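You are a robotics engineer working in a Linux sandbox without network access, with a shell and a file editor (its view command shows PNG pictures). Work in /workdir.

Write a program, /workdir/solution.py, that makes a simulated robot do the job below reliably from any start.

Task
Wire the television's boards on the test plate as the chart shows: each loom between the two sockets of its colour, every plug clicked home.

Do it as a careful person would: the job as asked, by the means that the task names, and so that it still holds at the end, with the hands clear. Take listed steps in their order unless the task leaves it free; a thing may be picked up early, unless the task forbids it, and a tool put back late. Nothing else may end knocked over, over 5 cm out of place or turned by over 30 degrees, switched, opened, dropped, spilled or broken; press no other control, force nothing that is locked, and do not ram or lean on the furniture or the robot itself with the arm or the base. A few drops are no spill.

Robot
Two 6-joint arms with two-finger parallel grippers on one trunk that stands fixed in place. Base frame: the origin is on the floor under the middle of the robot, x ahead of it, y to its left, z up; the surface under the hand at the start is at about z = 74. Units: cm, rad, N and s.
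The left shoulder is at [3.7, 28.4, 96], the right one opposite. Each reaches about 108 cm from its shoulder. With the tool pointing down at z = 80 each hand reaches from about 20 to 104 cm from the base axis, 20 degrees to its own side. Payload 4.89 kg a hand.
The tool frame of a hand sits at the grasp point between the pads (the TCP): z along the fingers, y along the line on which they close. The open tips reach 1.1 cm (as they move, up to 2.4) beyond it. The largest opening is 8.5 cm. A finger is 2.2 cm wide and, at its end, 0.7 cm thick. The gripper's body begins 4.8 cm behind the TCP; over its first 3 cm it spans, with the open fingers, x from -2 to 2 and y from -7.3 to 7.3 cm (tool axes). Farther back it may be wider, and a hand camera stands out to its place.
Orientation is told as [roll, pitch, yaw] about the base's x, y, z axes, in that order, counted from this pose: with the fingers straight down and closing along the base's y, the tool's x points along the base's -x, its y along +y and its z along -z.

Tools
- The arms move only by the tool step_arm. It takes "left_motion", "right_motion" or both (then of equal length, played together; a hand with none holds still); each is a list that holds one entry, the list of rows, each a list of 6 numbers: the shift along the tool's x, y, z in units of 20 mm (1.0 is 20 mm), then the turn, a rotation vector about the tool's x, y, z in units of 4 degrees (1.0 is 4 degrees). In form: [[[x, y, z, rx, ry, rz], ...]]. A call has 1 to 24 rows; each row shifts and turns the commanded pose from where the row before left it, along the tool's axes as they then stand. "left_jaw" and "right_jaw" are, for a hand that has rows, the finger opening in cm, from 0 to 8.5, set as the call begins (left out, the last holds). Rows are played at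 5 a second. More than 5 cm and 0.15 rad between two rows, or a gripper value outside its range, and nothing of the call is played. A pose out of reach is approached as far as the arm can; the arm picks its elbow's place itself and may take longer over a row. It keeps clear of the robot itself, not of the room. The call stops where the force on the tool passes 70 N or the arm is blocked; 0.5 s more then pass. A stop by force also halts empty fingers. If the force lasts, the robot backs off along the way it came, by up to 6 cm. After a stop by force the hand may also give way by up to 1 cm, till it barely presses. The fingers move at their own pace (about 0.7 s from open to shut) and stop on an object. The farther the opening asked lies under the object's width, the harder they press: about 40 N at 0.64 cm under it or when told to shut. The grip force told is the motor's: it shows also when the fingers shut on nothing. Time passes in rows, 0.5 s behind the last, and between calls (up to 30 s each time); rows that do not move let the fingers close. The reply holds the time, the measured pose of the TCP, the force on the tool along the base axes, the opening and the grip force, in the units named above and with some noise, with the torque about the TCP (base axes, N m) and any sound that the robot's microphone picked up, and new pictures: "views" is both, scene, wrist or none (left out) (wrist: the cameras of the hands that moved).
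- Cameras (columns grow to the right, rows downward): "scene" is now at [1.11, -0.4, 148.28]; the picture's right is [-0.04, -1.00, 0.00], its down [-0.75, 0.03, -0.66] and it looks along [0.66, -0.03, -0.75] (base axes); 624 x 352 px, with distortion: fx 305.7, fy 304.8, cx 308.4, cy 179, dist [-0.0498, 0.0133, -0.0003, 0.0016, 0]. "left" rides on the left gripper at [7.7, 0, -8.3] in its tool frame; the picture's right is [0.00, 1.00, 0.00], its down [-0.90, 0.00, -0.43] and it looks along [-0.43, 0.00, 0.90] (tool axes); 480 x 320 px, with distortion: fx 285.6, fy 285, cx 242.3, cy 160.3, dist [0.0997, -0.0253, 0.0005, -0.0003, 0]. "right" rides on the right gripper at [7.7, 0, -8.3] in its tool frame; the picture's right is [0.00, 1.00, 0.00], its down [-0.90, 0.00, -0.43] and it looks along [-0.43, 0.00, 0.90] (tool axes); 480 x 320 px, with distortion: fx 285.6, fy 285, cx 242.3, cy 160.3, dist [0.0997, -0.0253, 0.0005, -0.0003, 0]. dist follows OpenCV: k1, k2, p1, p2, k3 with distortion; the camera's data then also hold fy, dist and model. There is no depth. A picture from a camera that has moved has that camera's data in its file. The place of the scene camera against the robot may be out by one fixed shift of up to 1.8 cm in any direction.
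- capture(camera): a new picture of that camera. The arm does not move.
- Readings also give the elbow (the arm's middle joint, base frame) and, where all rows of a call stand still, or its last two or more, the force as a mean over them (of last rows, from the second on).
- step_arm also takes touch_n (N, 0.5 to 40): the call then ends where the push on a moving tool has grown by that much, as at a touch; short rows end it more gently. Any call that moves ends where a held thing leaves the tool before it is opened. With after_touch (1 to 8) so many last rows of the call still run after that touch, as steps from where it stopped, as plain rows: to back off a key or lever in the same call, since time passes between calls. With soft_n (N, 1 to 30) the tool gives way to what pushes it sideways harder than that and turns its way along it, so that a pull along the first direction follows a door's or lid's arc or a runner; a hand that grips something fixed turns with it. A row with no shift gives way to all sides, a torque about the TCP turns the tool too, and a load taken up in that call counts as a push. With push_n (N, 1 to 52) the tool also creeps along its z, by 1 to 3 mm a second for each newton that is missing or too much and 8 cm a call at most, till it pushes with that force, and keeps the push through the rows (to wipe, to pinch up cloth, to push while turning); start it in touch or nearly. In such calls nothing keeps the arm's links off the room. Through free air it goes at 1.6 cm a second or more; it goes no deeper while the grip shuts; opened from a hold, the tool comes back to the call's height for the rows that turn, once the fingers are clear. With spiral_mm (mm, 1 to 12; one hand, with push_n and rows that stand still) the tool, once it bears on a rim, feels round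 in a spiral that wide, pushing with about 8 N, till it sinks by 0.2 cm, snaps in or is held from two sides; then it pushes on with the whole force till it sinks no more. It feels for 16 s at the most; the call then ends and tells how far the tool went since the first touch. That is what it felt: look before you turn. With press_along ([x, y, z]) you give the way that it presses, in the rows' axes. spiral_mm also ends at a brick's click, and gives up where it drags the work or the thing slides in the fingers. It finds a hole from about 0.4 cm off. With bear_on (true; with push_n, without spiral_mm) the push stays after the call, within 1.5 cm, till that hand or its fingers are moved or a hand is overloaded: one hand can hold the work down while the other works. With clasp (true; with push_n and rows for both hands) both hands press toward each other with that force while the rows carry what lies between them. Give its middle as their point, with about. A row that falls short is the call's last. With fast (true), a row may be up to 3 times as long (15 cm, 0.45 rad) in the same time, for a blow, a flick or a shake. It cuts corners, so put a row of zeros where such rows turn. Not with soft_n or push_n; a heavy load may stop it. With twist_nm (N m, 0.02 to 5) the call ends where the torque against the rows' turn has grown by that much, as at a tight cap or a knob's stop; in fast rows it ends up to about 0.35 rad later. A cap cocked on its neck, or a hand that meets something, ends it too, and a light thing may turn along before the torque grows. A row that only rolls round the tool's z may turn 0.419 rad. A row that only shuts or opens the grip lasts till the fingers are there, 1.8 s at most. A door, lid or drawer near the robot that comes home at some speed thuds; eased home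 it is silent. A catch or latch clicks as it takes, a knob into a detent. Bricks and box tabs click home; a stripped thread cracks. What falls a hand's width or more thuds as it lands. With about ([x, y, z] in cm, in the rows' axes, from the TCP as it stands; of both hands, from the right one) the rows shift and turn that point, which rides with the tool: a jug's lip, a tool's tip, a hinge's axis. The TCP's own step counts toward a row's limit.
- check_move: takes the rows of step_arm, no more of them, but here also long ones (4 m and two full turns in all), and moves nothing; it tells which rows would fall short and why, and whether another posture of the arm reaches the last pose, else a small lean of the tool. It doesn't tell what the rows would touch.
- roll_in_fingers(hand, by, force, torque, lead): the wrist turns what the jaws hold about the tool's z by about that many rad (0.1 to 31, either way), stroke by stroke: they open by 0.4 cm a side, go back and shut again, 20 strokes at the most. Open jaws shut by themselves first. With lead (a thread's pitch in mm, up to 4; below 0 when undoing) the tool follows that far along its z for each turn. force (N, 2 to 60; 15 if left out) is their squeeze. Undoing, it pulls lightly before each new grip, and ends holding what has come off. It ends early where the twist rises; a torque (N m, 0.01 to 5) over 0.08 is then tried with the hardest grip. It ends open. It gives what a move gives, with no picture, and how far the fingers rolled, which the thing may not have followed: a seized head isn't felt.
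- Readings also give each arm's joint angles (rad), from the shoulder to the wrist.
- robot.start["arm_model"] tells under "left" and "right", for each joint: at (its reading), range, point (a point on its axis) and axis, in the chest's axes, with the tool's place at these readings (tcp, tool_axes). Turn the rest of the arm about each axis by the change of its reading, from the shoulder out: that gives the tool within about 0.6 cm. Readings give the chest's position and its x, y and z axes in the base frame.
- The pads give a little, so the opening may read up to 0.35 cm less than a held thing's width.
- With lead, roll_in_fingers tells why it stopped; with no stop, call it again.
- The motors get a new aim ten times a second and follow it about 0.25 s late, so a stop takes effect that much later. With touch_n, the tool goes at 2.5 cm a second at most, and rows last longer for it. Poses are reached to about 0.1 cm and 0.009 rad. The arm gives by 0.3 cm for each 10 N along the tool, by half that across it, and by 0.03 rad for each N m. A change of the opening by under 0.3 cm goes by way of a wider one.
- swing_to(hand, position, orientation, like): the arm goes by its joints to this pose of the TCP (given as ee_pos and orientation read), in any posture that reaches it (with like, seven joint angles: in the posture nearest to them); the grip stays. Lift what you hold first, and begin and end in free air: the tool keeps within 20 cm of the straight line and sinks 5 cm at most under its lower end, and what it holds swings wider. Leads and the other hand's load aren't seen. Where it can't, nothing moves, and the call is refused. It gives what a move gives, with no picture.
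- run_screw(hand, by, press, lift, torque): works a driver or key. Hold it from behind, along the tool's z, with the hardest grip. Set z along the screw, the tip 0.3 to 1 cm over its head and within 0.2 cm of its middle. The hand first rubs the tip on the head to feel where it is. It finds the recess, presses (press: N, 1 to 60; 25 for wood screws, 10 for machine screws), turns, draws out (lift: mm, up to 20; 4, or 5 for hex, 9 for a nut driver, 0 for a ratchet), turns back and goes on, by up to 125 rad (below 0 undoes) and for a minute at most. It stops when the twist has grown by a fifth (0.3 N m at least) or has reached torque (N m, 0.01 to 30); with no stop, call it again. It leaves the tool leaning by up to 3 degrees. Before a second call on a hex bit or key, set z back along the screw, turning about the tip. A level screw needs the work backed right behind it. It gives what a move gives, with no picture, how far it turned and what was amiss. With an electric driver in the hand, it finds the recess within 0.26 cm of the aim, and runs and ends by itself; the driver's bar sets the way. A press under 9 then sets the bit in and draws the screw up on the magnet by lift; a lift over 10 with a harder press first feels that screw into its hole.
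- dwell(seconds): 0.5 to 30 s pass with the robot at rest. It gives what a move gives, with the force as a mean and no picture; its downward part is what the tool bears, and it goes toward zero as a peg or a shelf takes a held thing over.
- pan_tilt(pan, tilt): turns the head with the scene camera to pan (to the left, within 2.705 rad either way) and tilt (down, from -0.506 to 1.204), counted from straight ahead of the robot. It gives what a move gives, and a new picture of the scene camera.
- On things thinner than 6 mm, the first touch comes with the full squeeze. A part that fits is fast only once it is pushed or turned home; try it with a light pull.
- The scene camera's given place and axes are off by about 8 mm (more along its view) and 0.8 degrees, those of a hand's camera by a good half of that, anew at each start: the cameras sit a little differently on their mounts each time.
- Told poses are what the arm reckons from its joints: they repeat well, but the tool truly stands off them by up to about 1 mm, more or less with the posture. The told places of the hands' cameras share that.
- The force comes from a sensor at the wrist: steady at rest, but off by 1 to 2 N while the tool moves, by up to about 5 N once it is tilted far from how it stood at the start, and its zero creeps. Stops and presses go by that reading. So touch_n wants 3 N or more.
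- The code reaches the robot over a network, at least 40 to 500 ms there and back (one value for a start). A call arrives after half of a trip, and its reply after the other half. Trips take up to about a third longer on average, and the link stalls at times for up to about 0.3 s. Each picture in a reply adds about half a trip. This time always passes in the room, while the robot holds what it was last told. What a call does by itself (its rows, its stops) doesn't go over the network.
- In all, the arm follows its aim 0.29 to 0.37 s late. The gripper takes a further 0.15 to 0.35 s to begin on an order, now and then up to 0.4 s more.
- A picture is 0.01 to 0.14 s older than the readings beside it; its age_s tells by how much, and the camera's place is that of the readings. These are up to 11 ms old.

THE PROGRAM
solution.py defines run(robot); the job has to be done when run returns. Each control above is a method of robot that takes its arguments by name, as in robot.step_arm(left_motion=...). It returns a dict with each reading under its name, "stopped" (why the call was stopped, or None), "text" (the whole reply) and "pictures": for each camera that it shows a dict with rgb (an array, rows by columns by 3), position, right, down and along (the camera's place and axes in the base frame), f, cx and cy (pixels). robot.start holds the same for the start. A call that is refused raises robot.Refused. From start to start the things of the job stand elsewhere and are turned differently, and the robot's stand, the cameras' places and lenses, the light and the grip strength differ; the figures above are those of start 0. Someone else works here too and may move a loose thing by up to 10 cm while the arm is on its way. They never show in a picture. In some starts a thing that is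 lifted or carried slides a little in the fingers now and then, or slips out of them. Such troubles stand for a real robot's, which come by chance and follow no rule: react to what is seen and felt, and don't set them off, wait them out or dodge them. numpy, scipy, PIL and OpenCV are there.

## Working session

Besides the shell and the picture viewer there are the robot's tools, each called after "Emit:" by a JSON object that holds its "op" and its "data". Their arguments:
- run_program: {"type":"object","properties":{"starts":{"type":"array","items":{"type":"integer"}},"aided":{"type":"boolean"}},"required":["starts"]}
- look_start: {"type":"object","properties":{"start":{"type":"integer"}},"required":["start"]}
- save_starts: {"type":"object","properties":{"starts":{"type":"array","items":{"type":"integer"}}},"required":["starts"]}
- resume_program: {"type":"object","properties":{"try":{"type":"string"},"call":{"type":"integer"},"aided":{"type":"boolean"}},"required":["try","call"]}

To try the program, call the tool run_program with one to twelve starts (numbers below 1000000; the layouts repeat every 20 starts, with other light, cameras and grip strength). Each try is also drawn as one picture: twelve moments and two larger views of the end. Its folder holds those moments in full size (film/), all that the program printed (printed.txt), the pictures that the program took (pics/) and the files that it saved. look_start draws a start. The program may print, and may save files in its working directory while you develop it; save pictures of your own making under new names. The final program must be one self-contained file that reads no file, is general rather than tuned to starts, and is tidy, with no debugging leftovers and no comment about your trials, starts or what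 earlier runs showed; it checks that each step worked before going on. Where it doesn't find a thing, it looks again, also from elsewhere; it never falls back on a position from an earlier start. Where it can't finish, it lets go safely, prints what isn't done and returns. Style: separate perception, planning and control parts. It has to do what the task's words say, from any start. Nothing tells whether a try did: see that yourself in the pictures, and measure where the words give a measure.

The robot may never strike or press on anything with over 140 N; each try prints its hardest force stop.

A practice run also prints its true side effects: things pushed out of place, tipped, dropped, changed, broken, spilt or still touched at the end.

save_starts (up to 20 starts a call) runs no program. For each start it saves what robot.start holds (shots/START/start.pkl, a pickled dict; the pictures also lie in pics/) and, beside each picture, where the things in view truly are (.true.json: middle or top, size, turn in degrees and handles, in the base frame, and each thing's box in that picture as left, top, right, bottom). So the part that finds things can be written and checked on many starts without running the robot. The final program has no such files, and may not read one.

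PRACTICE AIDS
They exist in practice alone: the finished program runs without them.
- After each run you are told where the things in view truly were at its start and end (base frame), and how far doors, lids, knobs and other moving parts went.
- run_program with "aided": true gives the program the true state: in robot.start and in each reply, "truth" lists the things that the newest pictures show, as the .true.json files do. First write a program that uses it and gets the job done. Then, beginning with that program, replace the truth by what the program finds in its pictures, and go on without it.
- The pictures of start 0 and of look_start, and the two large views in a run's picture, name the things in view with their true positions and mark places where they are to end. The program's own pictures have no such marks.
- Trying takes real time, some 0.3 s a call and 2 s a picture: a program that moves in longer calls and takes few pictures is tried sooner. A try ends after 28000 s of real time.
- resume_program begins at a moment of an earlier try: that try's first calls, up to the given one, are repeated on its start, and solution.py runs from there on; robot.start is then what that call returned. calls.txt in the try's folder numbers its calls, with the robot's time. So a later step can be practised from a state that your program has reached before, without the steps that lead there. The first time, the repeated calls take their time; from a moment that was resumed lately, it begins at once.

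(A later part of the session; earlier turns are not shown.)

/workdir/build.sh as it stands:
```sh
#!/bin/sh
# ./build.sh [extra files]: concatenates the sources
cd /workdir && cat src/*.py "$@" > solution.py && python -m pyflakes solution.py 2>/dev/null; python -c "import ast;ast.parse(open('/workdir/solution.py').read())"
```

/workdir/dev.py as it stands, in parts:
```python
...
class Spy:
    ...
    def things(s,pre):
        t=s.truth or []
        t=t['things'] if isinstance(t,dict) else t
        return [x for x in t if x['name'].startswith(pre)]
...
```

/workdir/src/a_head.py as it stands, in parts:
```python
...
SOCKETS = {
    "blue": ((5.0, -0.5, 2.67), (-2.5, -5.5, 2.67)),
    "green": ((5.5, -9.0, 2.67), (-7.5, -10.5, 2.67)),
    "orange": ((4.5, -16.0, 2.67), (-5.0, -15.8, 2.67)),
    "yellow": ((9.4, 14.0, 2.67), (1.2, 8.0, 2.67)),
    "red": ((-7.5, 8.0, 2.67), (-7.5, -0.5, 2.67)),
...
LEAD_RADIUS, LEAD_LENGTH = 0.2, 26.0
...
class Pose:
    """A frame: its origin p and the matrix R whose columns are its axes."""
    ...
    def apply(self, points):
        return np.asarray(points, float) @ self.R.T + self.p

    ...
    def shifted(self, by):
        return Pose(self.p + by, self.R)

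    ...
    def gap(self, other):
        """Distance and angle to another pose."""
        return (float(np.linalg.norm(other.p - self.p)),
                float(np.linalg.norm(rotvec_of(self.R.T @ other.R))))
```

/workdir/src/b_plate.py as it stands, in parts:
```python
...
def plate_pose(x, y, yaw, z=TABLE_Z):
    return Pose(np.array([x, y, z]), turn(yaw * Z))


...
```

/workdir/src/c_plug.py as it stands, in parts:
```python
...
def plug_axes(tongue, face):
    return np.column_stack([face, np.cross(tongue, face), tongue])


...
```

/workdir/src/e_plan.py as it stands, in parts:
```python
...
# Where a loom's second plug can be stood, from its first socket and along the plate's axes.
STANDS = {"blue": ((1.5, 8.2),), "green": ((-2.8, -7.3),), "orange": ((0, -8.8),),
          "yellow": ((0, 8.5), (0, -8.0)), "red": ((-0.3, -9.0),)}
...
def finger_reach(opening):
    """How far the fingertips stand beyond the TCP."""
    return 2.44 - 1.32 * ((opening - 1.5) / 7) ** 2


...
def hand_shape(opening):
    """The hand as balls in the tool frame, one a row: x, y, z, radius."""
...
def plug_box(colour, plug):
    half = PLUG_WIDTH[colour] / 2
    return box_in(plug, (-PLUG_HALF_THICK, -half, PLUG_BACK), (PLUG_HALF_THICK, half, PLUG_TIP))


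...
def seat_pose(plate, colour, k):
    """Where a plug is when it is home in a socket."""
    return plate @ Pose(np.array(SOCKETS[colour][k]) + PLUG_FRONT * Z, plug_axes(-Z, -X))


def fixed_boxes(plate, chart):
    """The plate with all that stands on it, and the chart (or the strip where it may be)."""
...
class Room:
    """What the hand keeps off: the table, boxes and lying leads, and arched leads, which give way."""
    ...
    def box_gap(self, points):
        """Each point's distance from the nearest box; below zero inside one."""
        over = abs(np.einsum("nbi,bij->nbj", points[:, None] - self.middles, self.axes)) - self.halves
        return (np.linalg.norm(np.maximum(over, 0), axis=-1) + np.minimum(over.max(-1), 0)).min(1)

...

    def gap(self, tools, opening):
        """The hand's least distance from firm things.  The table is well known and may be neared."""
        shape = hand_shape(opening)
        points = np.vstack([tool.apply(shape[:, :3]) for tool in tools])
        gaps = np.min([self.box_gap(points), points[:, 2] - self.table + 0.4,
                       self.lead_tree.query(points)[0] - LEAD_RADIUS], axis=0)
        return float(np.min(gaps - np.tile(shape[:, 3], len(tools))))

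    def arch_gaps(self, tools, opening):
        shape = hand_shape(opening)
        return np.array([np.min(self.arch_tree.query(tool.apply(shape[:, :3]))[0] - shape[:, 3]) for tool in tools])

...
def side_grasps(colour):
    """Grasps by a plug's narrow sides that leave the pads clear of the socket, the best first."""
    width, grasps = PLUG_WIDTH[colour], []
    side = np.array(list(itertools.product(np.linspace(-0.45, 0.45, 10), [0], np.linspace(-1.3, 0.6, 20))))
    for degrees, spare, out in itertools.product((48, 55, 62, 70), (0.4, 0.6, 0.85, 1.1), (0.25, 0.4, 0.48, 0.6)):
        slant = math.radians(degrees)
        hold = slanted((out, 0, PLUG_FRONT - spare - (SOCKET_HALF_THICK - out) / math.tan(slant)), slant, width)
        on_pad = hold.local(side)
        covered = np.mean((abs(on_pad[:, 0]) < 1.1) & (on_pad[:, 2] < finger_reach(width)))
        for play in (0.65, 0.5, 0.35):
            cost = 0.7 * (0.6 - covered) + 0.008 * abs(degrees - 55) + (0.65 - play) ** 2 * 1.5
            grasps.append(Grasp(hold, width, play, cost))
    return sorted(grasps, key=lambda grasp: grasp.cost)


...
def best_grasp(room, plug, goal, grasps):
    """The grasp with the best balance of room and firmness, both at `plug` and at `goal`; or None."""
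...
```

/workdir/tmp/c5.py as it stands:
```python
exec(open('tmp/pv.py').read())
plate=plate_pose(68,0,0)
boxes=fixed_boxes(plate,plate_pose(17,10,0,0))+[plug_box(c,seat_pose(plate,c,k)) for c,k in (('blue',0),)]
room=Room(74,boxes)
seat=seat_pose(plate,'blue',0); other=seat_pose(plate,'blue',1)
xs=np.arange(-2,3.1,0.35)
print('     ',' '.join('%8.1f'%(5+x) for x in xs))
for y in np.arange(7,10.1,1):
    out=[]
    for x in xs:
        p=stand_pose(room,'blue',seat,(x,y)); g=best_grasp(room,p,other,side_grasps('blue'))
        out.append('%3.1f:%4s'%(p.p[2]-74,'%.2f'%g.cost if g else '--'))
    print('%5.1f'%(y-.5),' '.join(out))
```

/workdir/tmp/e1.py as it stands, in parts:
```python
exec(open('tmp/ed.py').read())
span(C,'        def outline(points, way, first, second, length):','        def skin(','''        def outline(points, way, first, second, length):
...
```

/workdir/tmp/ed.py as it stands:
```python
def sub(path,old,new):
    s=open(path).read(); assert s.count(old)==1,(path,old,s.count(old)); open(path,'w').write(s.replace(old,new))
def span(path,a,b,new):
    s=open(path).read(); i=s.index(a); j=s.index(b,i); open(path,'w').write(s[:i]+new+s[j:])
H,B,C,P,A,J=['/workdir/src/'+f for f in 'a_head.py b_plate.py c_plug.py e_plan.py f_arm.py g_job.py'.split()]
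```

```bash
cd /workdir && python3 tmp/c5.py; cat tmp/pv.py; cat tmp/mk.py
```

```text
           3.0      3.4      3.7      4.1      4.4      4.8      5.1      5.5      5.8      6.2      6.5      6.9      7.2      7.6      7.9
  6.5 2.8:0.29 2.8:0.28 2.8:0.12 2.8:0.06 2.8:0.06 2.8:0.06 2.8:0.06 1.9:0.19 1.9:0.19 1.9:0.19 1.9:0.14 1.9:0.10 1.9:0.10 1.9:0.10 2.8:0.06
  7.5 2.8:0.06 2.8:0.06 2.8:0.06 2.8:0.06 2.8:0.06 2.8:0.06 2.8:0.06 1.9:0.19 1.9:0.19 1.9:0.19 1.9:0.11 1.9:0.06 1.9:0.06 1.9:0.06 2.8:0.06
  8.5 2.8:0.06 2.8:0.06 2.8:0.06 2.8:0.06 2.8:0.06 2.8:0.06 2.8:0.06 1.9:0.19 1.9:0.19 1.9:0.19 1.9:0.11 1.9:0.06 1.9:0.06 1.9:0.06 2.8:0.06
  9.5 2.8:0.29 2.8:0.28 2.8:0.28 2.8:0.28 2.8:0.28 2.8:0.28 2.8:0.28 1.9:0.14 1.9:0.23 1.9:0.20 1.9:0.11 1.9:0.06 1.9:0.06 1.9:0.06 2.8:0.06
import sys; sys.path.insert(0,'/workdir')
exec(open('/workdir/src/a_head.py').read()+open('/workdir/src/b_plate.py').read()+open('/workdir/src/c_plug.py').read()+open('/workdir/src/e_plan.py').read())
import pickle,glob,time,json
np.set_printoptions(precision=2,suppress=True,linewidth=220)
mp,mm=pickle.load(open('/workdir/tmp/ba.pkl','rb'))
def load(f):
    q=pickle.load(open(f,'rb')); run=f.split('/')[-2]
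    v=View(q,mm[(run,q['cam'])] if run.startswith('009') else q['mount'][q['cam']] if 'mount' in q else None); v.q=q
    return v
def truth(v,c): return [x for x in v.q['truth'] if x['name']==c+' plug']
def draw(v,c,pose,size=80,out=200,txt=''):
    u=v.project(pose.p); k=out/size
    im=cv2.resize(cv2.getRectSubPix(v.rgb.astype(np.uint8),(size,size),tuple(map(float,u)))[...,::-1],(out,out),interpolation=cv2.INTER_CUBIC)
    h=PLUG_WIDTH[c]/2
    for lo,hi in (((-.5,-h,-1.35),(.5,h,.65)),((-.3,.17-h,.65),(.3,h-.17,1.35))):
        C=np.array(list(itertools.product(*zip(lo,hi))))
        U=((v.project(pose.apply(C))-u+(size-1)/2+.5)*k-.5)
        for i,j in itertools.combinations(range(8),2):
            if bin(i^j).count('1')==1: cv2.line(im,tuple((U[i]*16).astype(int).tolist()),tuple((U[j]*16).astype(int).tolist()),(255,0,255),1,cv2.LINE_AA,4)
    cv2.putText(im,txt,(2,12),0,0.45,(0,255,255),1)
    return im
def sheet(ims,cols,name='/workdir/tmp/m.png'):
    while len(ims)%cols: ims.append(ims[0]*0)
    cv2.imwrite(name,np.vstack([np.hstack(ims[i:i+cols]) for i in range(0,len(ims),cols)]))
import pickle,sys,numpy as np
def header(f):
    q=pickle.load(open(f,'rb'))
    state=dict(plate=[x.tolist() for x in q['plate']],chart=[x.tolist() for x in q['chart']],mount={k:v.tolist() for k,v in q['mount'].items()},home=q['home'],sway=q['sway'],loose={k:[x.tolist() for x in v] for k,v in q['loose'].items()})
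    return '''
STATE=%r
def restore(robot):
    job=Job(robot); job.bench=b=Bench(Pose(*map(np.array,STATE['plate'])),Pose(*map(np.array,STATE['chart']))); b.survey.mount={k:np.array(v) for k,v in STATE['mount'].items()}
    b.home=set(STATE['home']); b.sway=dict(STATE['sway']); b.loose={k:Pose(*map(np.array,v)) for k,v in STATE['loose'].items()}
    for arm in job.arms.values(): arm.jaw=0 if robot.start[arm.hand+'_gripper_force']>5 else round(min(arm.opening,8.5),2)
    return job,b
'''%state
open('tmp/x1.py','w').write(header(sys.argv[1])+sys.stdin.read())
```

```bash
cd /workdir && grep -h -B0 'plan_first' runs/036_*/log.txt runs/038_*/log.txt | sed -E 's/P\(([^)]*) n\[[^]]*\]\)/\1/' | awk 'NR%2==0' | cut -c1-130 | head -70
```

```text
--
--
--
--
--
--
--
--
--
--
--
--
--
--
--
--
--
--
--
--
--
--
--
--
--
--
--
--
--
--
--
--
--
--
--
--
--
--
--
--
--
--
--
--
--
--
--
--
--
--
--
--
--
--
--
--
--
--
--
--
--
--
--
--
--
--
--
--
--
--
```

```bash
cd /workdir && grep -h 'plan_first' runs/036_*/log.txt runs/038_*/log.txt | sed -E 's/P\(([^)]*) n\[[^]]*\]\)/\1/' | grep -E 'twin' | awk '{k=$0; if (NR%2==0) print}' | cut -c14-130 | head -48
```

```text
 [-3.27 -27.42 0.50] a[-0.30 0.95 0] twin [0 4.60 0.06] (0.3, 8.5) swing 0 top 23
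 [-17.01 -12.61 0.50] a[-0.47 0.88 0] twin [0 -4.59 -0.04] (0.3, -8.0) swing 0 top 23
 [18.41 -30.96 0.50] a[0.43 0.90 0] twin [0 -5.98 -1.40] (0, -8.8) None
 [17.46 -30.98 0.50] a[0.23 0.97 0] twin [0 -5.22 0.08] (0, -8.8) swing 30 top 23
 [2.38 23.65 0.50] a[-0.27 -0.96 0] twin [0 4.61 0.01] (0, 8.5) swing 0 top 23
 [-16.49 24.41 0.50] a[0.22 -0.97 0] twin [0 -4.61 0.05] (-0.3, -9.0) swing 0 top 23
 [-1.43 -25.32 0.50] a[0.25 0.97 0] twin [0 4.60 0.03] (0.3, 8.5) swing 0 top 24
 [-13.66 -21.86 0.50] a[0.47 0.88 0] twin [0 -9.15 -0.44] (0.3, -8.0) None
 [-13.75 -21.85 0.50] a[0.34 0.94 0] twin [0 -4.87 -0.54] (0.3, -8.0) swing 0 top 23
 [12.41 -23.74 0.50] a[-0.27 0.96 0] twin [0 -4.64 0.02] (0, -8.8) swing 0 top 23
 [9.04 24.96 0.50] a[-0.41 -0.91 0] twin [0 4.61 -0.01] (0, 8.5) swing 0 top 23
 [-16.34 24.64 0.50] a[0.39 -0.92 0] twin [0 -4.59 0.02] (-0.3, -9.0) swing 0 top 23
 [-17.41 26.02 0.50] a[0.26 -0.97 0] twin [0 -5.23 0.73] (-0.3, -9.0) swing 0 top 23
 [-1.04 -24.78 0.50] a[-0.24 0.97 0] twin [0 4.62 0.04] (0.3, 8.5) swing 0 top 24
 [-10.18 -23.98 0.50] a[0.36 0.93 0] twin [0 -4.60 -0.03] (0.3, -8.0) swing 0 top 23
 [17.29 -22.71 0.50] a[-0.03 1.00 0] twin [0 -4.60 -0.02] (0, -8.8) swing 15 top 23
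 [6.10 26.40 0.50] a[0.27 -0.96 0] twin [0 4.60 0.04] (0, 8.5) swing 0 top 23
 [-18.15 24.21 0.50] a[-0.64 -0.77 0] twin [0 -4.61 0.03] (-0.3, -9.0) swing 0 top 23
 [-2.01 -24.60 0.50] a[0.20 0.98 0] twin [0 4.62 0.04] (0.3, 8.5) swing 0 top 24
 [-14.39 -20.66 0.50] a[0.50 0.87 0] twin [0 -4.63 0] (0.3, -8.0) swing 0 top 23
 [1.93 48.62 0.50] a[-0.99 0.12 0] twin [0 -3.32 -8.01] (0, -8.8) None
 [2.44 55.59 2.10] a[-0.95 -0.11 -0.28] twin [-10.62 -6.20 -7.50] (0, -8.8) None
 [8.12 44.79 0.50] a[-0.16 -0.99 0] twin [0 -1.52 0.31] (0, -8.8) None
 [9.37 43.67 0.50] a[-0.10 -1.00 0] twin [0 -2.41 -0.69] (0, -8.8) None
 [6.26 42.14 0.36] a[-0.50 -0.64 -0.58] twin [3.14 -0.76 2.37] (0, -8.8) None
 [19.33 22.30 0.50] a[-0.16 -0.99 0] twin [0 4.61 0.02] (0, 8.5) swing 45 top 23
 [-21.48 10.30 0.50] a[0.53 -0.85 0] twin [0 -4.61 0.02] (-0.3, -9.0) swing 0 top 23
 [0.88 55.14 0.98] a[-0.79 0.36 -0.49] twin [-0.72 -12.50 -5.85] (0, -8.8) None
 [8.34 38.90 0.50] a[0.19 -0.98 0] twin [0 -5.08 -8.02] (0, -8.8) None
 [0.37 48.64 0.50] a[-0.98 -0.22 0] twin [0 -3.06 -10.96] (0, -8.8) None
 [11.68 -25.92 0.50] a[0.47 0.88 0] twin [0 -4.63 0] (0, -8.8) swing 0 top 23
 [-2.52 -26.69 0.50] a[0.17 0.98 0] twin [0 4.62 0.04] (1.5, 8.2) swing 0 top 24
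 [-12.81 -25.36 0.50] a[0.25 0.97 0] twin [0 -4.61 0] (-2.8, -7.3) swing 0 top 23
 [14.15 -26.91 0.50] a[0.13 0.99 0] twin [0 -4.62 0] (0, -8.8) swing 30 top 23
 [2.47 27.51 0.50] a[0.08 -1.00 0] twin [0 4.60 0.04] (0, 8.5) swing 0 top 23
 [-17.35 26.88 0.50] a[-0.43 -0.90 0] twin [0 -4.61 0.03] (-0.3, -9.0) swing 0 top 23
 [-3.51 -27.83 0.50] a[0.02 1.00 0] twin [0 4.60 0.05] (1.5, 8.2) swing 0 top 24
 [-8.99 -28.57 0.50] a[0.48 0.88 0] twin [0 -4.61 0.02] (-2.8, -7.3) swing 0 top 23
 [13.39 -28.10 0.50] a[0.15 0.99 0] twin [0 -4.62 0] (0, -8.8) swing 30 top 23
 [16.24 24.74 0.50] a[0.10 -0.99 0] twin [0 4.62 0.01] (0, 8.5) swing 45 top 23
 [-14.30 24.38 0.50] a[-0.11 -0.99 0] twin [0 -4.61 0.02] (-0.3, -9.0) swing 0 top 23
 [-14.35 25.73 0.50] a[-0.22 -0.97 0] twin [0 -5.03 0.61] (-0.3, -9.0) swing 0 top 23
 [-3.20 -27.77 0.50] a[0.49 0.87 0] twin [0 4.62 0.04] (1.5, 8.2) swing 0 top 23
 [-19.40 -10.63 0.50] a[-0.01 1.00 0] twin [0 -4.61 0] (-2.8, -7.3) swing 0 top 23
 [13.05 -25.47 0.50] a[0.29 0.96 0] twin [0 -4.62 0] (0, -8.8) swing 0 top 23
 [10.12 25.60 0.50] a[-0.42 -0.91 0] twin [0 4.62 0.03] (0, 8.5) swing 0 top 23
 [10.15 25.58 0.50] a[-0.42 -0.91 0] twin [0 4.62 0.01] (0, 8.5) swing 0 top 23
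 [-21.11 21.07 0.50] a[0.36 -0.93 0] twin [0 -4.59 0.01] (-0.3, -9.0) swing 0 top 23
```

```bash
cd /workdir && cat > tmp/c14.py <<'E'
exec(open('tmp/pv.py').read())
plate=plate_pose(68,0,0)
for c in ('red','blue','orange'):
    plug=plate@Pose(np.array([-10,30,0.5]),plug_axes(-Y,Z)); twin=plug.shifted(4.6*plug.R[:,1])
    room=Room(74,fixed_boxes(plate,plate_pose(17,10,0,0))+[plug_box(c,twin)])
    rows=[]
    for g in side_grasps(c):
        tool=plug@g.hold; sh=hand_shape(g.jaw); pts=tool.apply(sh[:,:3])
        low=(pts[:,2]-sh[:,3]).min()-74; bg=(room.box_gap(pts)-sh[:,3]).min()
        low_shut=(tool.apply(hand_shape(g.width)[:,:3])[:,2]-hand_shape(g.width)[:,3]).min()-74
        sg=room.gap([seat_pose(plate,c,0)@g.hold],g.jaw)
        if bg>-0.15 and low>-0.05: rows.append((min(bg,0.45,sg)-g.cost,'slant %.0f'%np.degrees(np.arcsin(g.hold.R[2,2])),g.hold.apply([0,0,finger_reach(g.width)]),g.play,'cost %.2f low %.2f %.2f box %.2f seat %.2f'%(g.cost,low,low_shut,bg,sg)))
    print(c)
    for r in sorted(rows,key=lambda r:-r[0])[:14]: print('  %.2f'%r[0],*r[1:])
E
python3 tmp/c14.py
```

```text
red
  0.07 slant 55 [ 0.4   0.   -0.41] 0.35 cost 0.33 low 0.03 -0.00 box 0.41 seat 0.80
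  0.07 slant 55 [ 0.4   0.   -0.16] 0.5 cost 0.17 low 0.04 -0.00 box 0.24 seat 0.66
  0.06 slant 55 [ 0.48  0.   -0.6 ] 0.5 cost 0.31 low 0.12 0.08 box 0.38 seat 1.04
  0.06 slant 48 [ 0.25  0.   -0.36] 0.35 cost 0.34 low -0.04 -0.07 box 0.40 seat 0.52
  0.06 slant 55 [ 0.4   0.   -0.16] 0.35 cost 0.28 low 0.03 -0.00 box 0.33 seat 0.58
  0.05 slant 55 [ 0.48  0.   -0.35] 0.35 cost 0.35 low 0.11 0.08 box 0.40 seat 0.79
  0.05 slant 48 [ 0.25  0.   -0.16] 0.5 cost 0.19 low -0.02 -0.07 box 0.24 seat 0.53
  0.05 slant 55 [ 0.4   0.   -0.66] 0.5 cost 0.31 low 0.04 -0.00 box 0.36 seat 1.03
  0.05 slant 55 [ 0.48  0.   -0.6 ] 0.65 cost 0.28 low 0.14 0.08 box 0.33 seat 1.12
  0.04 slant 55 [ 0.4   0.   -0.66] 0.35 cost 0.41 low 0.03 -0.00 box 0.47 seat 0.97
  0.04 slant 48 [ 0.25  0.   -0.16] 0.35 cost 0.29 low -0.04 -0.07 box 0.33 seat 0.44
  0.04 slant 55 [0.4  0.   0.04] 0.35 cost 0.24 low 0.03 -0.00 box 0.27 seat 0.41
  0.03 slant 55 [ 0.48  0.   -0.6 ] 0.35 cost 0.42 low 0.11 0.08 box 0.48 seat 0.98
  0.03 slant 55 [ 0.4   0.   -0.41] 0.5 cost 0.23 low 0.04 -0.00 box 0.27 seat 0.86
blue
  0.05 slant 55 [ 0.48  0.   -0.6 ] 0.65 cost 0.28 low 0.16 0.08 box 0.33 seat 1.15
  0.02 slant 55 [ 0.4   0.   -0.66] 0.65 cost 0.28 low 0.08 -0.00 box 0.29 seat 1.14
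  -0.01 slant 55 [ 0.48  0.   -0.6 ] 0.5 cost 0.31 low 0.13 0.08 box 0.30 seat 1.06
  -0.03 slant 48 [ 0.4   0.   -0.72] 0.65 cost 0.38 low 0.17 0.08 box 0.35 seat 1.06
  -0.03 slant 48 [ 0.48  0.   -0.65] 0.65 cost 0.38 low 0.25 0.16 box 0.35 seat 1.06
  -0.03 slant 48 [ 0.48  0.   -0.65] 0.5 cost 0.41 low 0.23 0.16 box 0.38 seat 0.96
  -0.04 slant 55 [ 0.4   0.   -0.66] 0.5 cost 0.31 low 0.05 -0.00 box 0.27 seat 1.05
  -0.04 slant 55 [ 0.6   0.   -0.52] 0.65 cost 0.29 low 0.28 0.20 box 0.25 seat 1.15
  -0.06 slant 55 [ 0.4   0.   -0.41] 0.65 cost 0.20 low 0.08 -0.00 box 0.14 seat 0.98
  -0.07 slant 48 [ 0.4   0.   -0.47] 0.65 cost 0.30 low 0.17 0.08 box 0.23 seat 0.90
  -0.08 slant 48 [ 0.6   0.   -0.54] 0.65 cost 0.38 low 0.37 0.28 box 0.30 seat 1.08
  -0.08 slant 48 [ 0.4   0.   -0.72] 0.5 cost 0.41 low 0.15 0.08 box 0.33 seat 0.96
  -0.08 slant 48 [ 0.25  0.   -0.61] 0.65 cost 0.29 low 0.02 -0.07 box 0.21 seat 0.89
  -0.09 slant 48 [ 0.25  0.   -0.36] 0.65 cost 0.21 low 0.02 -0.07 box 0.12 seat 0.74
orange
  0.29 slant 55 [0.4  0.   0.04] 0.5 cost 0.14 low 0.03 -0.00 box 0.42 seat 0.49
  0.28 slant 55 [ 0.4   0.   -0.16] 0.5 cost 0.17 low 0.03 -0.00 box 0.47 seat 0.65
  0.26 slant 48 [ 0.25  0.   -0.16] 0.5 cost 0.19 low -0.03 -0.07 box 0.47 seat 0.52
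  0.26 slant 55 [0.48 0.   0.1 ] 0.5 cost 0.17 low 0.11 0.08 box 0.42 seat 0.49
  0.25 slant 55 [ 0.48  0.   -0.1 ] 0.5 cost 0.20 low 0.11 0.08 box 0.45 seat 0.63
  0.22 slant 55 [ 0.4   0.   -0.41] 0.5 cost 0.23 low 0.03 -0.00 box 0.56 seat 0.85
  0.21 slant 55 [ 0.4   0.   -0.41] 0.65 cost 0.20 low 0.05 -0.00 box 0.41 seat 0.94
  0.21 slant 55 [ 0.4   0.   -0.16] 0.65 cost 0.14 low 0.05 -0.00 box 0.35 seat 0.75
  0.21 slant 48 [ 0.25  0.   -0.36] 0.5 cost 0.24 low -0.03 -0.07 box 0.55 seat 0.59
  0.20 slant 55 [ 0.48  0.   -0.35] 0.5 cost 0.25 low 0.11 0.08 box 0.55 seat 0.84
  0.20 slant 55 [0.6  0.   0.18] 0.5 cost 0.22 low 0.23 0.20 box 0.42 seat 0.53
  0.20 slant 48 [ 0.25  0.   -0.36] 0.65 cost 0.21 low -0.01 -0.07 box 0.41 seat 0.70
  0.19 slant 48 [ 0.25  0.   -0.16] 0.65 cost 0.16 low -0.01 -0.07 box 0.35 seat 0.63
  0.19 slant 55 [ 0.48  0.   -0.35] 0.65 cost 0.21 low 0.13 0.08 box 0.40 seat 0.93
```

```bash
cd /workdir && python3 - <<'E'
exec(open('tmp/ed.py').read())
sub(P,'''STANDS = {"blue": ((1.5, 8.2),), "green": ((-2.8, -7.3),), "orange": ((0, -8.8),),''','''STANDS = {"blue": ((-1.0, 8.0),), "green": ((-2.8, -6.5),), "orange": ((0, -8.8),),''')
span(P,'    def gap(self, tools, opening):','    def arch_gaps','''    def gap(self, tools, opening):
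        """The hand's least distance from firm things.  The table is well known and may just be touched."""
        shape = hand_shape(opening)
        points, radii = np.vstack([tool.apply(shape[:, :3]) for tool in tools]), np.tile(shape[:, 3], len(tools))
        gaps = np.minimum(self.box_gap(points), self.lead_tree.query(points)[0] - LEAD_RADIUS) - radii
        height = np.min(points[:, 2] - radii) - self.table
        return float(min(gaps.min(), 0.4 + min(height, 8 * height)))

''')
sub(P,'(0.65 - play) ** 2 * 1.5','2 * (0.65 - play) ** 2')
E
cat > tmp/c15.py <<'E'
exec(open('tmp/pv.py').read())
plate=plate_pose(68,0,0)
for c in SOCKETS:
  for d in (4.55,4.6,4.65):
    plug=plate@Pose(np.array([-10,30,0.5]),plug_axes(-Y,Z)); twin=plug.shifted(d*plug.R[:,1])
    room=Room(74,fixed_boxes(plate,plate_pose(17,10,0,0))+[plug_box(c,twin)])
    g=best_grasp(room,plug,seat_pose(plate,c,0),side_grasps(c))
    print(c,d,'slant %.0f'%np.degrees(np.arcsin(g.hold.R[2,2])),g.hold.apply([0,0,finger_reach(g.width)]),g.play)
E
python3 tmp/c15.py; (time python3 tmp/c8.py) 2>&1 | tail -30
```

```text
blue 4.55 slant 55 [ 0.48  0.   -0.6 ] 0.65
blue 4.6 slant 55 [ 0.48  0.   -0.6 ] 0.65
blue 4.65 slant 55 [ 0.48  0.   -0.6 ] 0.65
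green 4.55 slant 55 [0.4  0.   0.04] 0.65
green 4.6 slant 55 [0.4  0.   0.04] 0.65
green 4.65 slant 55 [0.4  0.   0.04] 0.65
orange 4.55 slant 55 [ 0.4   0.   -0.16] 0.5
orange 4.6 slant 55 [0.4  0.   0.04] 0.5
orange 4.65 slant 55 [0.4  0.   0.04] 0.5
yellow 4.55 slant 55 [0.4  0.   0.04] 0.65
yellow 4.6 slant 55 [0.4  0.   0.04] 0.65
yellow 4.65 slant 55 [0.4  0.   0.04] 0.65
red 4.55 slant 55 [ 0.48  0.   -0.6 ] 0.65
red 4.6 slant 55 [ 0.4   0.   -0.16] 0.5
red 4.65 slant 55 [ 0.48  0.   -0.6 ] 0.5
024_start3/p022 green [('asis', np.float64(0.59), -20.0, -11.0), ('bright', np.float64(0.61), -20.0, -11.0), ('cool', np.float64(0.71), -20.0, -11.0), ('dark', np.float64(0.62), -20.0, -11.0)]
036_start30/p023 orange [('asis', np.float64(0.73), 10.0, -25.0), ('bright', np.float64(0.71), 10.0, -25.0), ('warm', np.float64(0.75), 10.0, -25.0)]
036_start30/p068 orange [('asis', np.float64(0.57), 9.0, -25.0), ('bright', np.float64(0.55), 9.0, -25.0), ('warm', np.float64(0.58), 9.0, -25.0)]
036_start30/p1121 orange [('asis', np.float64(0.77), 10.0, -25.0), ('bright', np.float64(0.7), 10.0, -25.0), ('warm', np.float64(0.77), 10.0, -25.0), ('cool', np.float64(0.71), 10.0, -25.0)]
('blue', 'asis') 12 [0.65 0.67 0.69]; ('blue', 'bright') 12 [0.66 0.69 0.7 ]; ('blue', 'cool') 12 [0.68 0.69 0.71]; ('blue', 'dark') 12 [0.63 0.64 0.66]; ('blue', 'warm') 12 [0.57 0.58 0.68]; ('green', 'asis') 20 [0.59 0.65 0.69]; ('green', 'bright') 20 [0.61 0.65 0.69]; ('green', 'cool') 20 [0.67 0.68 0.71]; ('green', 'dark') 20 [0.6  0.61 0.64]; ('green', 'warm') 19 [0.54 0.55 0.64]; ('orange', 'asis') 23 [0.57 0.63 0.74]; ('orange', 'bright') 23 [0.55 0.66 0.72]; ('orange', 'cool') 21 [0.57 0.64 0.73]; ('orange', 'dark') 20 [0.51 0.57 0.64]; ('orange', 'warm') 23 [0.58 0.69 0.76]; ('red', 'asis') 15 [0.62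 0.66 0.72]; ('red', 'bright') 15 [0.61 0.63 0.7 ]; ('red', 'cool') 15 [0.51 0.55 0.67]; ('red', 'dark') 15 [0.5  0.55 0.64]; ('red', 'warm') 15 [0.7  0.72 0.77]; ('yellow', 'asis') 14 [0.72 0.74 0.77]; ('yellow', 'bright') 14 [0.68 0.68 0.73]; ('yellow', 'cool') 14 [0.67 0.68 0.73]; ('yellow', 'dark') 14 [0.63 0.64 0.72]; ('yellow', 'warm') 14 [0.74 0.75 0.76]; 
real	2m10.792s
user	3m50.178s
sys	0m6.858s
```

```bash
cd /workdir && python3 - <<'E'
exec(open('tmp/ed.py').read())
sub(P,'cost = 0.7 * (0.6 - covered)','cost = 0.85 * (0.6 - covered)')
E
python3 tmp/c15.py; python3 tmp/c5.py; ./build.sh dev.py
```

```text
blue 4.55 slant 55 [ 0.48  0.   -0.6 ] 0.65
blue 4.6 slant 55 [ 0.48  0.   -0.6 ] 0.65
blue 4.65 slant 55 [ 0.48  0.   -0.6 ] 0.65
green 4.55 slant 55 [0.4  0.   0.04] 0.65
green 4.6 slant 55 [0.4  0.   0.04] 0.65
green 4.65 slant 55 [0.4  0.   0.04] 0.65
orange 4.55 slant 55 [ 0.4   0.   -0.16] 0.5
orange 4.6 slant 55 [0.4  0.   0.04] 0.5
orange 4.65 slant 55 [0.4  0.   0.04] 0.5
yellow 4.55 slant 55 [0.4  0.   0.04] 0.65
yellow 4.6 slant 55 [0.4  0.   0.04] 0.65
yellow 4.65 slant 55 [0.4  0.   0.04] 0.65
red 4.55 slant 55 [ 0.4   0.   -0.16] 0.5
red 4.6 slant 55 [ 0.4   0.   -0.16] 0.5
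red 4.65 slant 55 [ 0.4   0.   -0.16] 0.5
           3.0      3.4      3.7      4.1      4.4      4.8      5.1      5.5      5.8      6.2      6.5      6.9      7.2      7.6      7.9
  6.5 2.8:0.34 2.8:0.34 2.8:0.06 2.8:0.06 2.8:0.06 2.8:0.06 2.8:0.06 1.9:0.14 1.9:0.14 1.9:0.14 1.9:0.14 1.9:0.11 1.9:0.11 1.9:0.11 2.8:0.06
  7.5 2.8:0.06 2.8:0.06 2.8:0.06 2.8:0.06 2.8:0.06 2.8:0.06 2.8:0.06 1.9:0.14 1.9:0.14 1.9:0.14 1.9:0.13 1.9:0.06 1.9:0.06 1.9:0.06 2.8:0.06
  8.5 2.8:0.06 2.8:0.06 2.8:0.06 2.8:0.06 2.8:0.06 2.8:0.06 2.8:0.06 1.9:0.14 1.9:0.14 1.9:0.14 1.9:0.13 1.9:0.06 1.9:0.06 1.9:0.06 2.8:0.06
  9.5 2.8:0.34 2.8:0.34 2.8:0.34 2.8:0.34 2.8:0.34 2.8:0.34 2.8:0.34 1.9:0.14 1.9:0.25 1.9:0.14 1.9:0.13 1.9:0.06 1.9:0.06 1.9:0.06 2.8:0.06
```

Emit:
{"op": "run_program", "data": {"starts": [35,36,37,38]}}

```text
start 35: the program ran to its end; ended at 693 s after 324 calls; force stops 0; side effects: none; picture: runs/041_start35/film.png
truly, at the start (base frame, cm): red loom middle [45.1, 37.1, 74.3]; red plug middle [41.2, 29.4, 74.5], turned -87.0 degrees; red plug middle [45.8, 28.5, 74.5], turned -149.0 degrees; yellow loom middle [59.1, 37.3, 74.3]; yellow plug middle [59.9, 28.8, 74.5], turned 79.0 degrees; yellow plug middle [64.2, 30.4, 74.5], turned 127.0 degrees; blue loom middle [56.5, -29.8, 74.3]; blue plug middle [56.9, -21.2, 74.5], turned 65.0 degrees; blue plug middle [61.3, -22.7, 74.5], turned 84.0 degrees; green loom middle [38.8, -19.0, 74.3]; green plug middle [36.8, -10.7, 74.5], turned -73.0 degrees; green plug middle [41.4, -10.8, 74.5], turned -105.0 degrees; orange loom middle [75.8, -28.6, 74.3]; orange plug middle [73.5, -20.3, 74.5], turned 11.0 degrees; orange plug middle [78.1, -20.4, 74.5], turned -116.0 degrees; wiring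 chart middle [85.3, 4.9, 87.3], turned -94.0 degrees
truly, at the end (base frame, cm): red loom middle [51.5, 7.3, 85.3]; red plug middle [51.0, 12.0, 77.2], turned -179.0 degrees; red plug middle [51.0, 3.5, 77.2], turned 180.0 degrees; yellow loom middle [63.3, 16.7, 84.5]; yellow plug middle [59.7, 12.0, 77.3], turned 180.0 degrees; yellow plug middle [67.9, 18.0, 77.3], turned 180.0 degrees; blue loom middle [59.2, 3.1, 84.4]; blue plug middle [63.5, 3.5, 77.2], turned 179.0 degrees; blue plug middle [56.0, -1.5, 77.3], turned -180.0 degrees; green loom middle [58.1, -7.5, 84.6]; green plug middle [51.1, -6.6, 77.3], turned 180.0 degrees; green plug middle [64.0, -5.0, 77.3], turned 179.0 degrees; orange loom middle [58.6, -13.3, 84.9]; orange plug middle [53.5, -11.8, 77.2], turned -179.0 degrees; orange plug middle [63.0, -12.0, 77.3], turned 179.0 degrees; screen cloth middle [70.9, 57.8, 75.3], its own corners [[59.1, 47.4, 74.1], [80.2, 47.4, 74.1], [81.9, 67.1, 74.4], [60.1, 67.6, 74.2]], 43% lying open
green: the fingers shut to 0.00 cm on a width of 1.50 cm
green: the fingers shut to 0.00 cm on a width of 1.50 cm
green: the fingers shut to 1.04 cm on a width of 1.50 cm
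All five looms are wired.

start 36: the program ran to its end; ended at 495 s after 245 calls; force stops 0; side effects: none; picture: runs/041_start36/film.png
truly, at the start (base frame, cm): red loom middle [63.1, 30.7, 74.3]; red plug middle [64.4, 22.2, 74.5], turned -51.0 degrees; red plug middle [68.6, 24.1, 74.5], turned -114.0 degrees; yellow loom middle [85.3, 30.1, 74.3]; yellow plug middle [82.3, 22.0, 74.5], turned 54.0 degrees; yellow plug middle [86.9, 21.6, 74.5], turned 101.0 degrees; blue loom middle [74.9, -31.5, 74.3]; blue plug middle [72.5, -23.3, 74.5], turned 84.0 degrees; blue plug middle [77.2, -23.2, 74.5], turned 103.0 degrees; green loom middle [67.3, -33.4, 74.3]; green plug middle [62.4, -26.4, 74.5], turned -53.0 degrees; green plug middle [66.8, -24.9, 74.5], turned -84.0 degrees; orange loom middle [81.3, -38.0, 74.3]; orange plug middle [79.1, -29.7, 74.5], turned 11.0 degrees; orange plug middle [83.7, -29.7, 74.5], turned -116.0 degrees
truly, at the end (base frame, cm): red loom middle [66.4, 2.2, 85.3]; red plug middle [66.0, 7.0, 77.3], turned -179.0 degrees; red plug middle [66.0, -1.5, 77.2], turned -179.0 degrees; yellow loom middle [78.2, 11.5, 84.6]; yellow plug middle [74.7, 7.0, 77.2], turned 179.0 degrees; yellow plug middle [82.9, 13.0, 77.3], turned -179.0 degrees; blue loom middle [74.1, -2.0, 84.5]; blue plug middle [78.5, -1.5, 77.3], turned 180.0 degrees; blue plug middle [71.0, -6.5, 77.3], turned -179.0 degrees; green loom middle [72.8, -12.1, 84.7]; green plug middle [66.0, -11.5, 77.3], turned 178.0 degrees; green plug middle [79.0, -10.0, 77.3], turned -180.0 degrees; orange loom middle [73.7, -18.7, 84.8]; orange plug middle [68.6, -16.8, 77.3], turned 180.0 degrees; orange plug middle [78.0, -17.0,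 77.3], turned 179.0 degrees
All five looms are wired.

start 37: the program ran to its end; ended at 563 s after 270 calls; force stops 0; side effects: none; picture: runs/041_start37/film.png
truly, at the start (base frame, cm): red loom middle [56.6, 38.7, 74.3]; red plug middle [55.2, 30.2, 74.5], turned -70.0 degrees; red plug middle [59.8, 30.7, 74.5], turned -133.0 degrees; yellow loom middle [81.0, 42.9, 74.3]; yellow plug middle [76.2, 35.8, 74.5], turned 40.0 degrees; yellow plug middle [80.6, 34.4, 74.5], turned 87.0 degrees; blue loom middle [76.8, -24.0, 74.3]; blue plug middle [72.6, -16.5, 74.5], turned 97.0 degrees; blue plug middle [77.0, -15.4, 74.5], turned 116.0 degrees; green loom middle [59.9, -21.0, 74.3]; green plug middle [53.1, -15.7, 74.5], turned -35.0 degrees; green plug middle [56.8, -13.0, 74.5], turned -67.0 degrees; orange loom middle [89.8, -26.2, 74.3]; orange plug middle [86.3, -18.4, 74.5], turned 20.0 degrees; orange plug middle [90.8, -17.7, 74.5], turned -107.0 degrees
truly, at the end (base frame, cm): red loom middle [66.5, 12.2, 85.3]; red plug middle [66.0, 17.0, 77.2], turned 180.0 degrees; red plug middle [66.0, 8.5, 77.3], turned -179.0 degrees; yellow loom middle [78.2, 21.4, 84.6]; yellow plug middle [74.7, 17.0, 77.2], turned 180.0 degrees; yellow plug middle [82.8, 23.0, 77.3], turned -179.0 degrees; blue loom middle [74.2, 8.0, 84.5]; blue plug middle [78.5, 8.5, 77.3], turned -179.0 degrees; blue plug middle [71.0, 3.5, 77.3], turned -180.0 degrees; green loom middle [72.9, -2.3, 84.6]; green plug middle [66.0, -1.5, 77.3], turned 179.0 degrees; green plug middle [79.0, 0.0, 77.2], turned 179.0 degrees; orange loom middle [73.6, -8.5, 84.9]; orange plug middle [68.5, -6.8, 77.2], turned 180.0 degrees; orange plug middle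 [78.0, -7.0, 77.2], turned 178.0 degrees
green: the fingers shut to 0.31 cm on a width of 1.50 cm
All five looms are wired.

start 38: the program ran to its end; ended at 2422 s after 1178 calls; force stops 0; side effects: none; picture: runs/041_start38/film.png
truly, at the start (base frame, cm): red loom middle [57.3, 38.0, 74.3]; red plug middle [53.5, 30.3, 74.5], turned 65.0 degrees; red plug middle [57.2, 29.8, 74.5], turned -58.0 degrees; yellow loom middle [67.6, 36.1, 74.3]; yellow plug middle [69.6, 28.2, 74.5], turned -79.0 degrees; yellow plug middle [74.0, 29.7, 74.5], turned 129.0 degrees; blue loom middle [70.5, -32.4, 74.4]; blue plug middle [70.1, -23.9, 74.6], turned 76.0 degrees; blue plug middle [73.0, -24.5, 74.5], turned 76.0 degrees; green loom middle [64.8, -28.6, 74.5]; green plug middle [58.0, -22.9, 74.5], turned 54.0 degrees; green plug middle [62.1, -20.8, 74.5], turned 34.0 degrees; orange loom middle [84.1, -26.7, 74.3]; orange plug middle [78.0, -20.7, 74.5], turned 41.0 degrees; orange plug middle [81.9, -18.4, 74.5], turned -86.0 degrees; wiring chart middle [94.7, 6.8, 87.3], turned -90.0 degrees
truly, at the end (base frame, cm): red loom middle [61.3, 7.3, 85.4]; red plug middle [61.0, 12.0, 77.3], turned 179.0 degrees; red plug middle [61.0, 3.5, 77.3], turned 180.0 degrees; yellow loom middle [73.2, 16.7, 84.5]; yellow plug middle [69.7, 12.0, 77.3], turned -179.0 degrees; yellow plug middle [77.9, 18.0, 77.2], turned -179.0 degrees; blue loom middle [78.9, 5.9, 78.7]; blue plug middle [73.4, 3.5, 77.3], turned -180.0 degrees; blue plug middle [72.3, 12.2, 76.0], turned 142.0 degrees; green loom middle [68.1, -6.9, 84.8]; green plug middle [61.0, -6.5, 77.2], turned 180.0 degrees; green plug middle [74.0, -4.9, 77.5], turned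 179.0 degrees; orange loom middle [68.6, -13.6, 84.8]; orange plug middle [63.5, -11.8, 77.2], turned -179.0 degrees; orange plug middle [73.0, -12.0, 77.2], turned 179.0 degrees; screen cloth middle [80.9, 57.8, 75.3], its own corners [[69.1, 47.4, 74.1], [90.2, 47.4, 74.1], [91.9, 67.1, 74.4], [70.1, 67.6, 74.2]], 43% lying open
ead can be taken
blue: the plug lies where neither it nor its lead can be taken
blue: the plug lies where neither it nor its lead can be taken
blue: the plug lies where neither it nor its lead can be taken
blue: the plug lies where neither it nor its lead can be taken
blue: the plug lies where neither it nor its lead can be taken
blue: the plug lies where neither it nor its lead can be taken
blue: the plug lies where neither it nor its lead can be taken
blue: the plug lies where neither it nor its lead can be taken
blue: the plug lies where neither it nor its lead can be taken
blue: the plug lies where neither it nor its lead can be taken
blue: the plug lies where neither it nor its lead can be taken
blue: the plug lies where neither it nor its lead can be taken
blue: the plug lies where neither it nor its lead can be taken
blue: the plug lies where neither it nor its lead can be taken
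blue: the plug lies where neither it nor its lead can be taken
blue: the plug lies where neither it nor its lead can be taken
blue: the plug lies where neither it nor its lead can be taken
blue: the plug lies where neither it nor its lead can be taken
blue: the plug lies where neither it nor its lead can be taken
blue: the plug lies where neither it nor its lead can be taken
blue: the plug lies where neither it nor its lead can be taken
blue: the plug lies where neither it nor its lead can be taken
blue: the plug lies where neither it nor its lead can be taken
blue: the plug lies where neither it nor its lead can be taken
blue: the plug lies where neither it nor its lead can be taken
blue: the plug lies where neither it nor its lead can be taken
blue: the plug lies where neither it nor its lead can be taken
blue: the plug lies where neither it nor its lead can be taken
blue: the plug lies where neither it nor its lead can be taken
blue: the plug lies where neither it nor its lead can be taken
blue: the plug lies where neither it nor its lead can be taken
blue: the plug lies where neither it nor its lead can be taken
blue: the plug lies where neither it nor its lead can be taken
blue: the plug lies where neither it nor its lead can be taken
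blue: the plug lies where neither it nor its lead can be taken
blue: the plug lies where neither it nor its lead can be taken
blue: the plug lies where neither it nor its lead can be taken
blue: the plug lies where neither it nor its lead can be taken
blue: the plug lies where neither it nor its lead can be taken
Not done, the looms: blue
```

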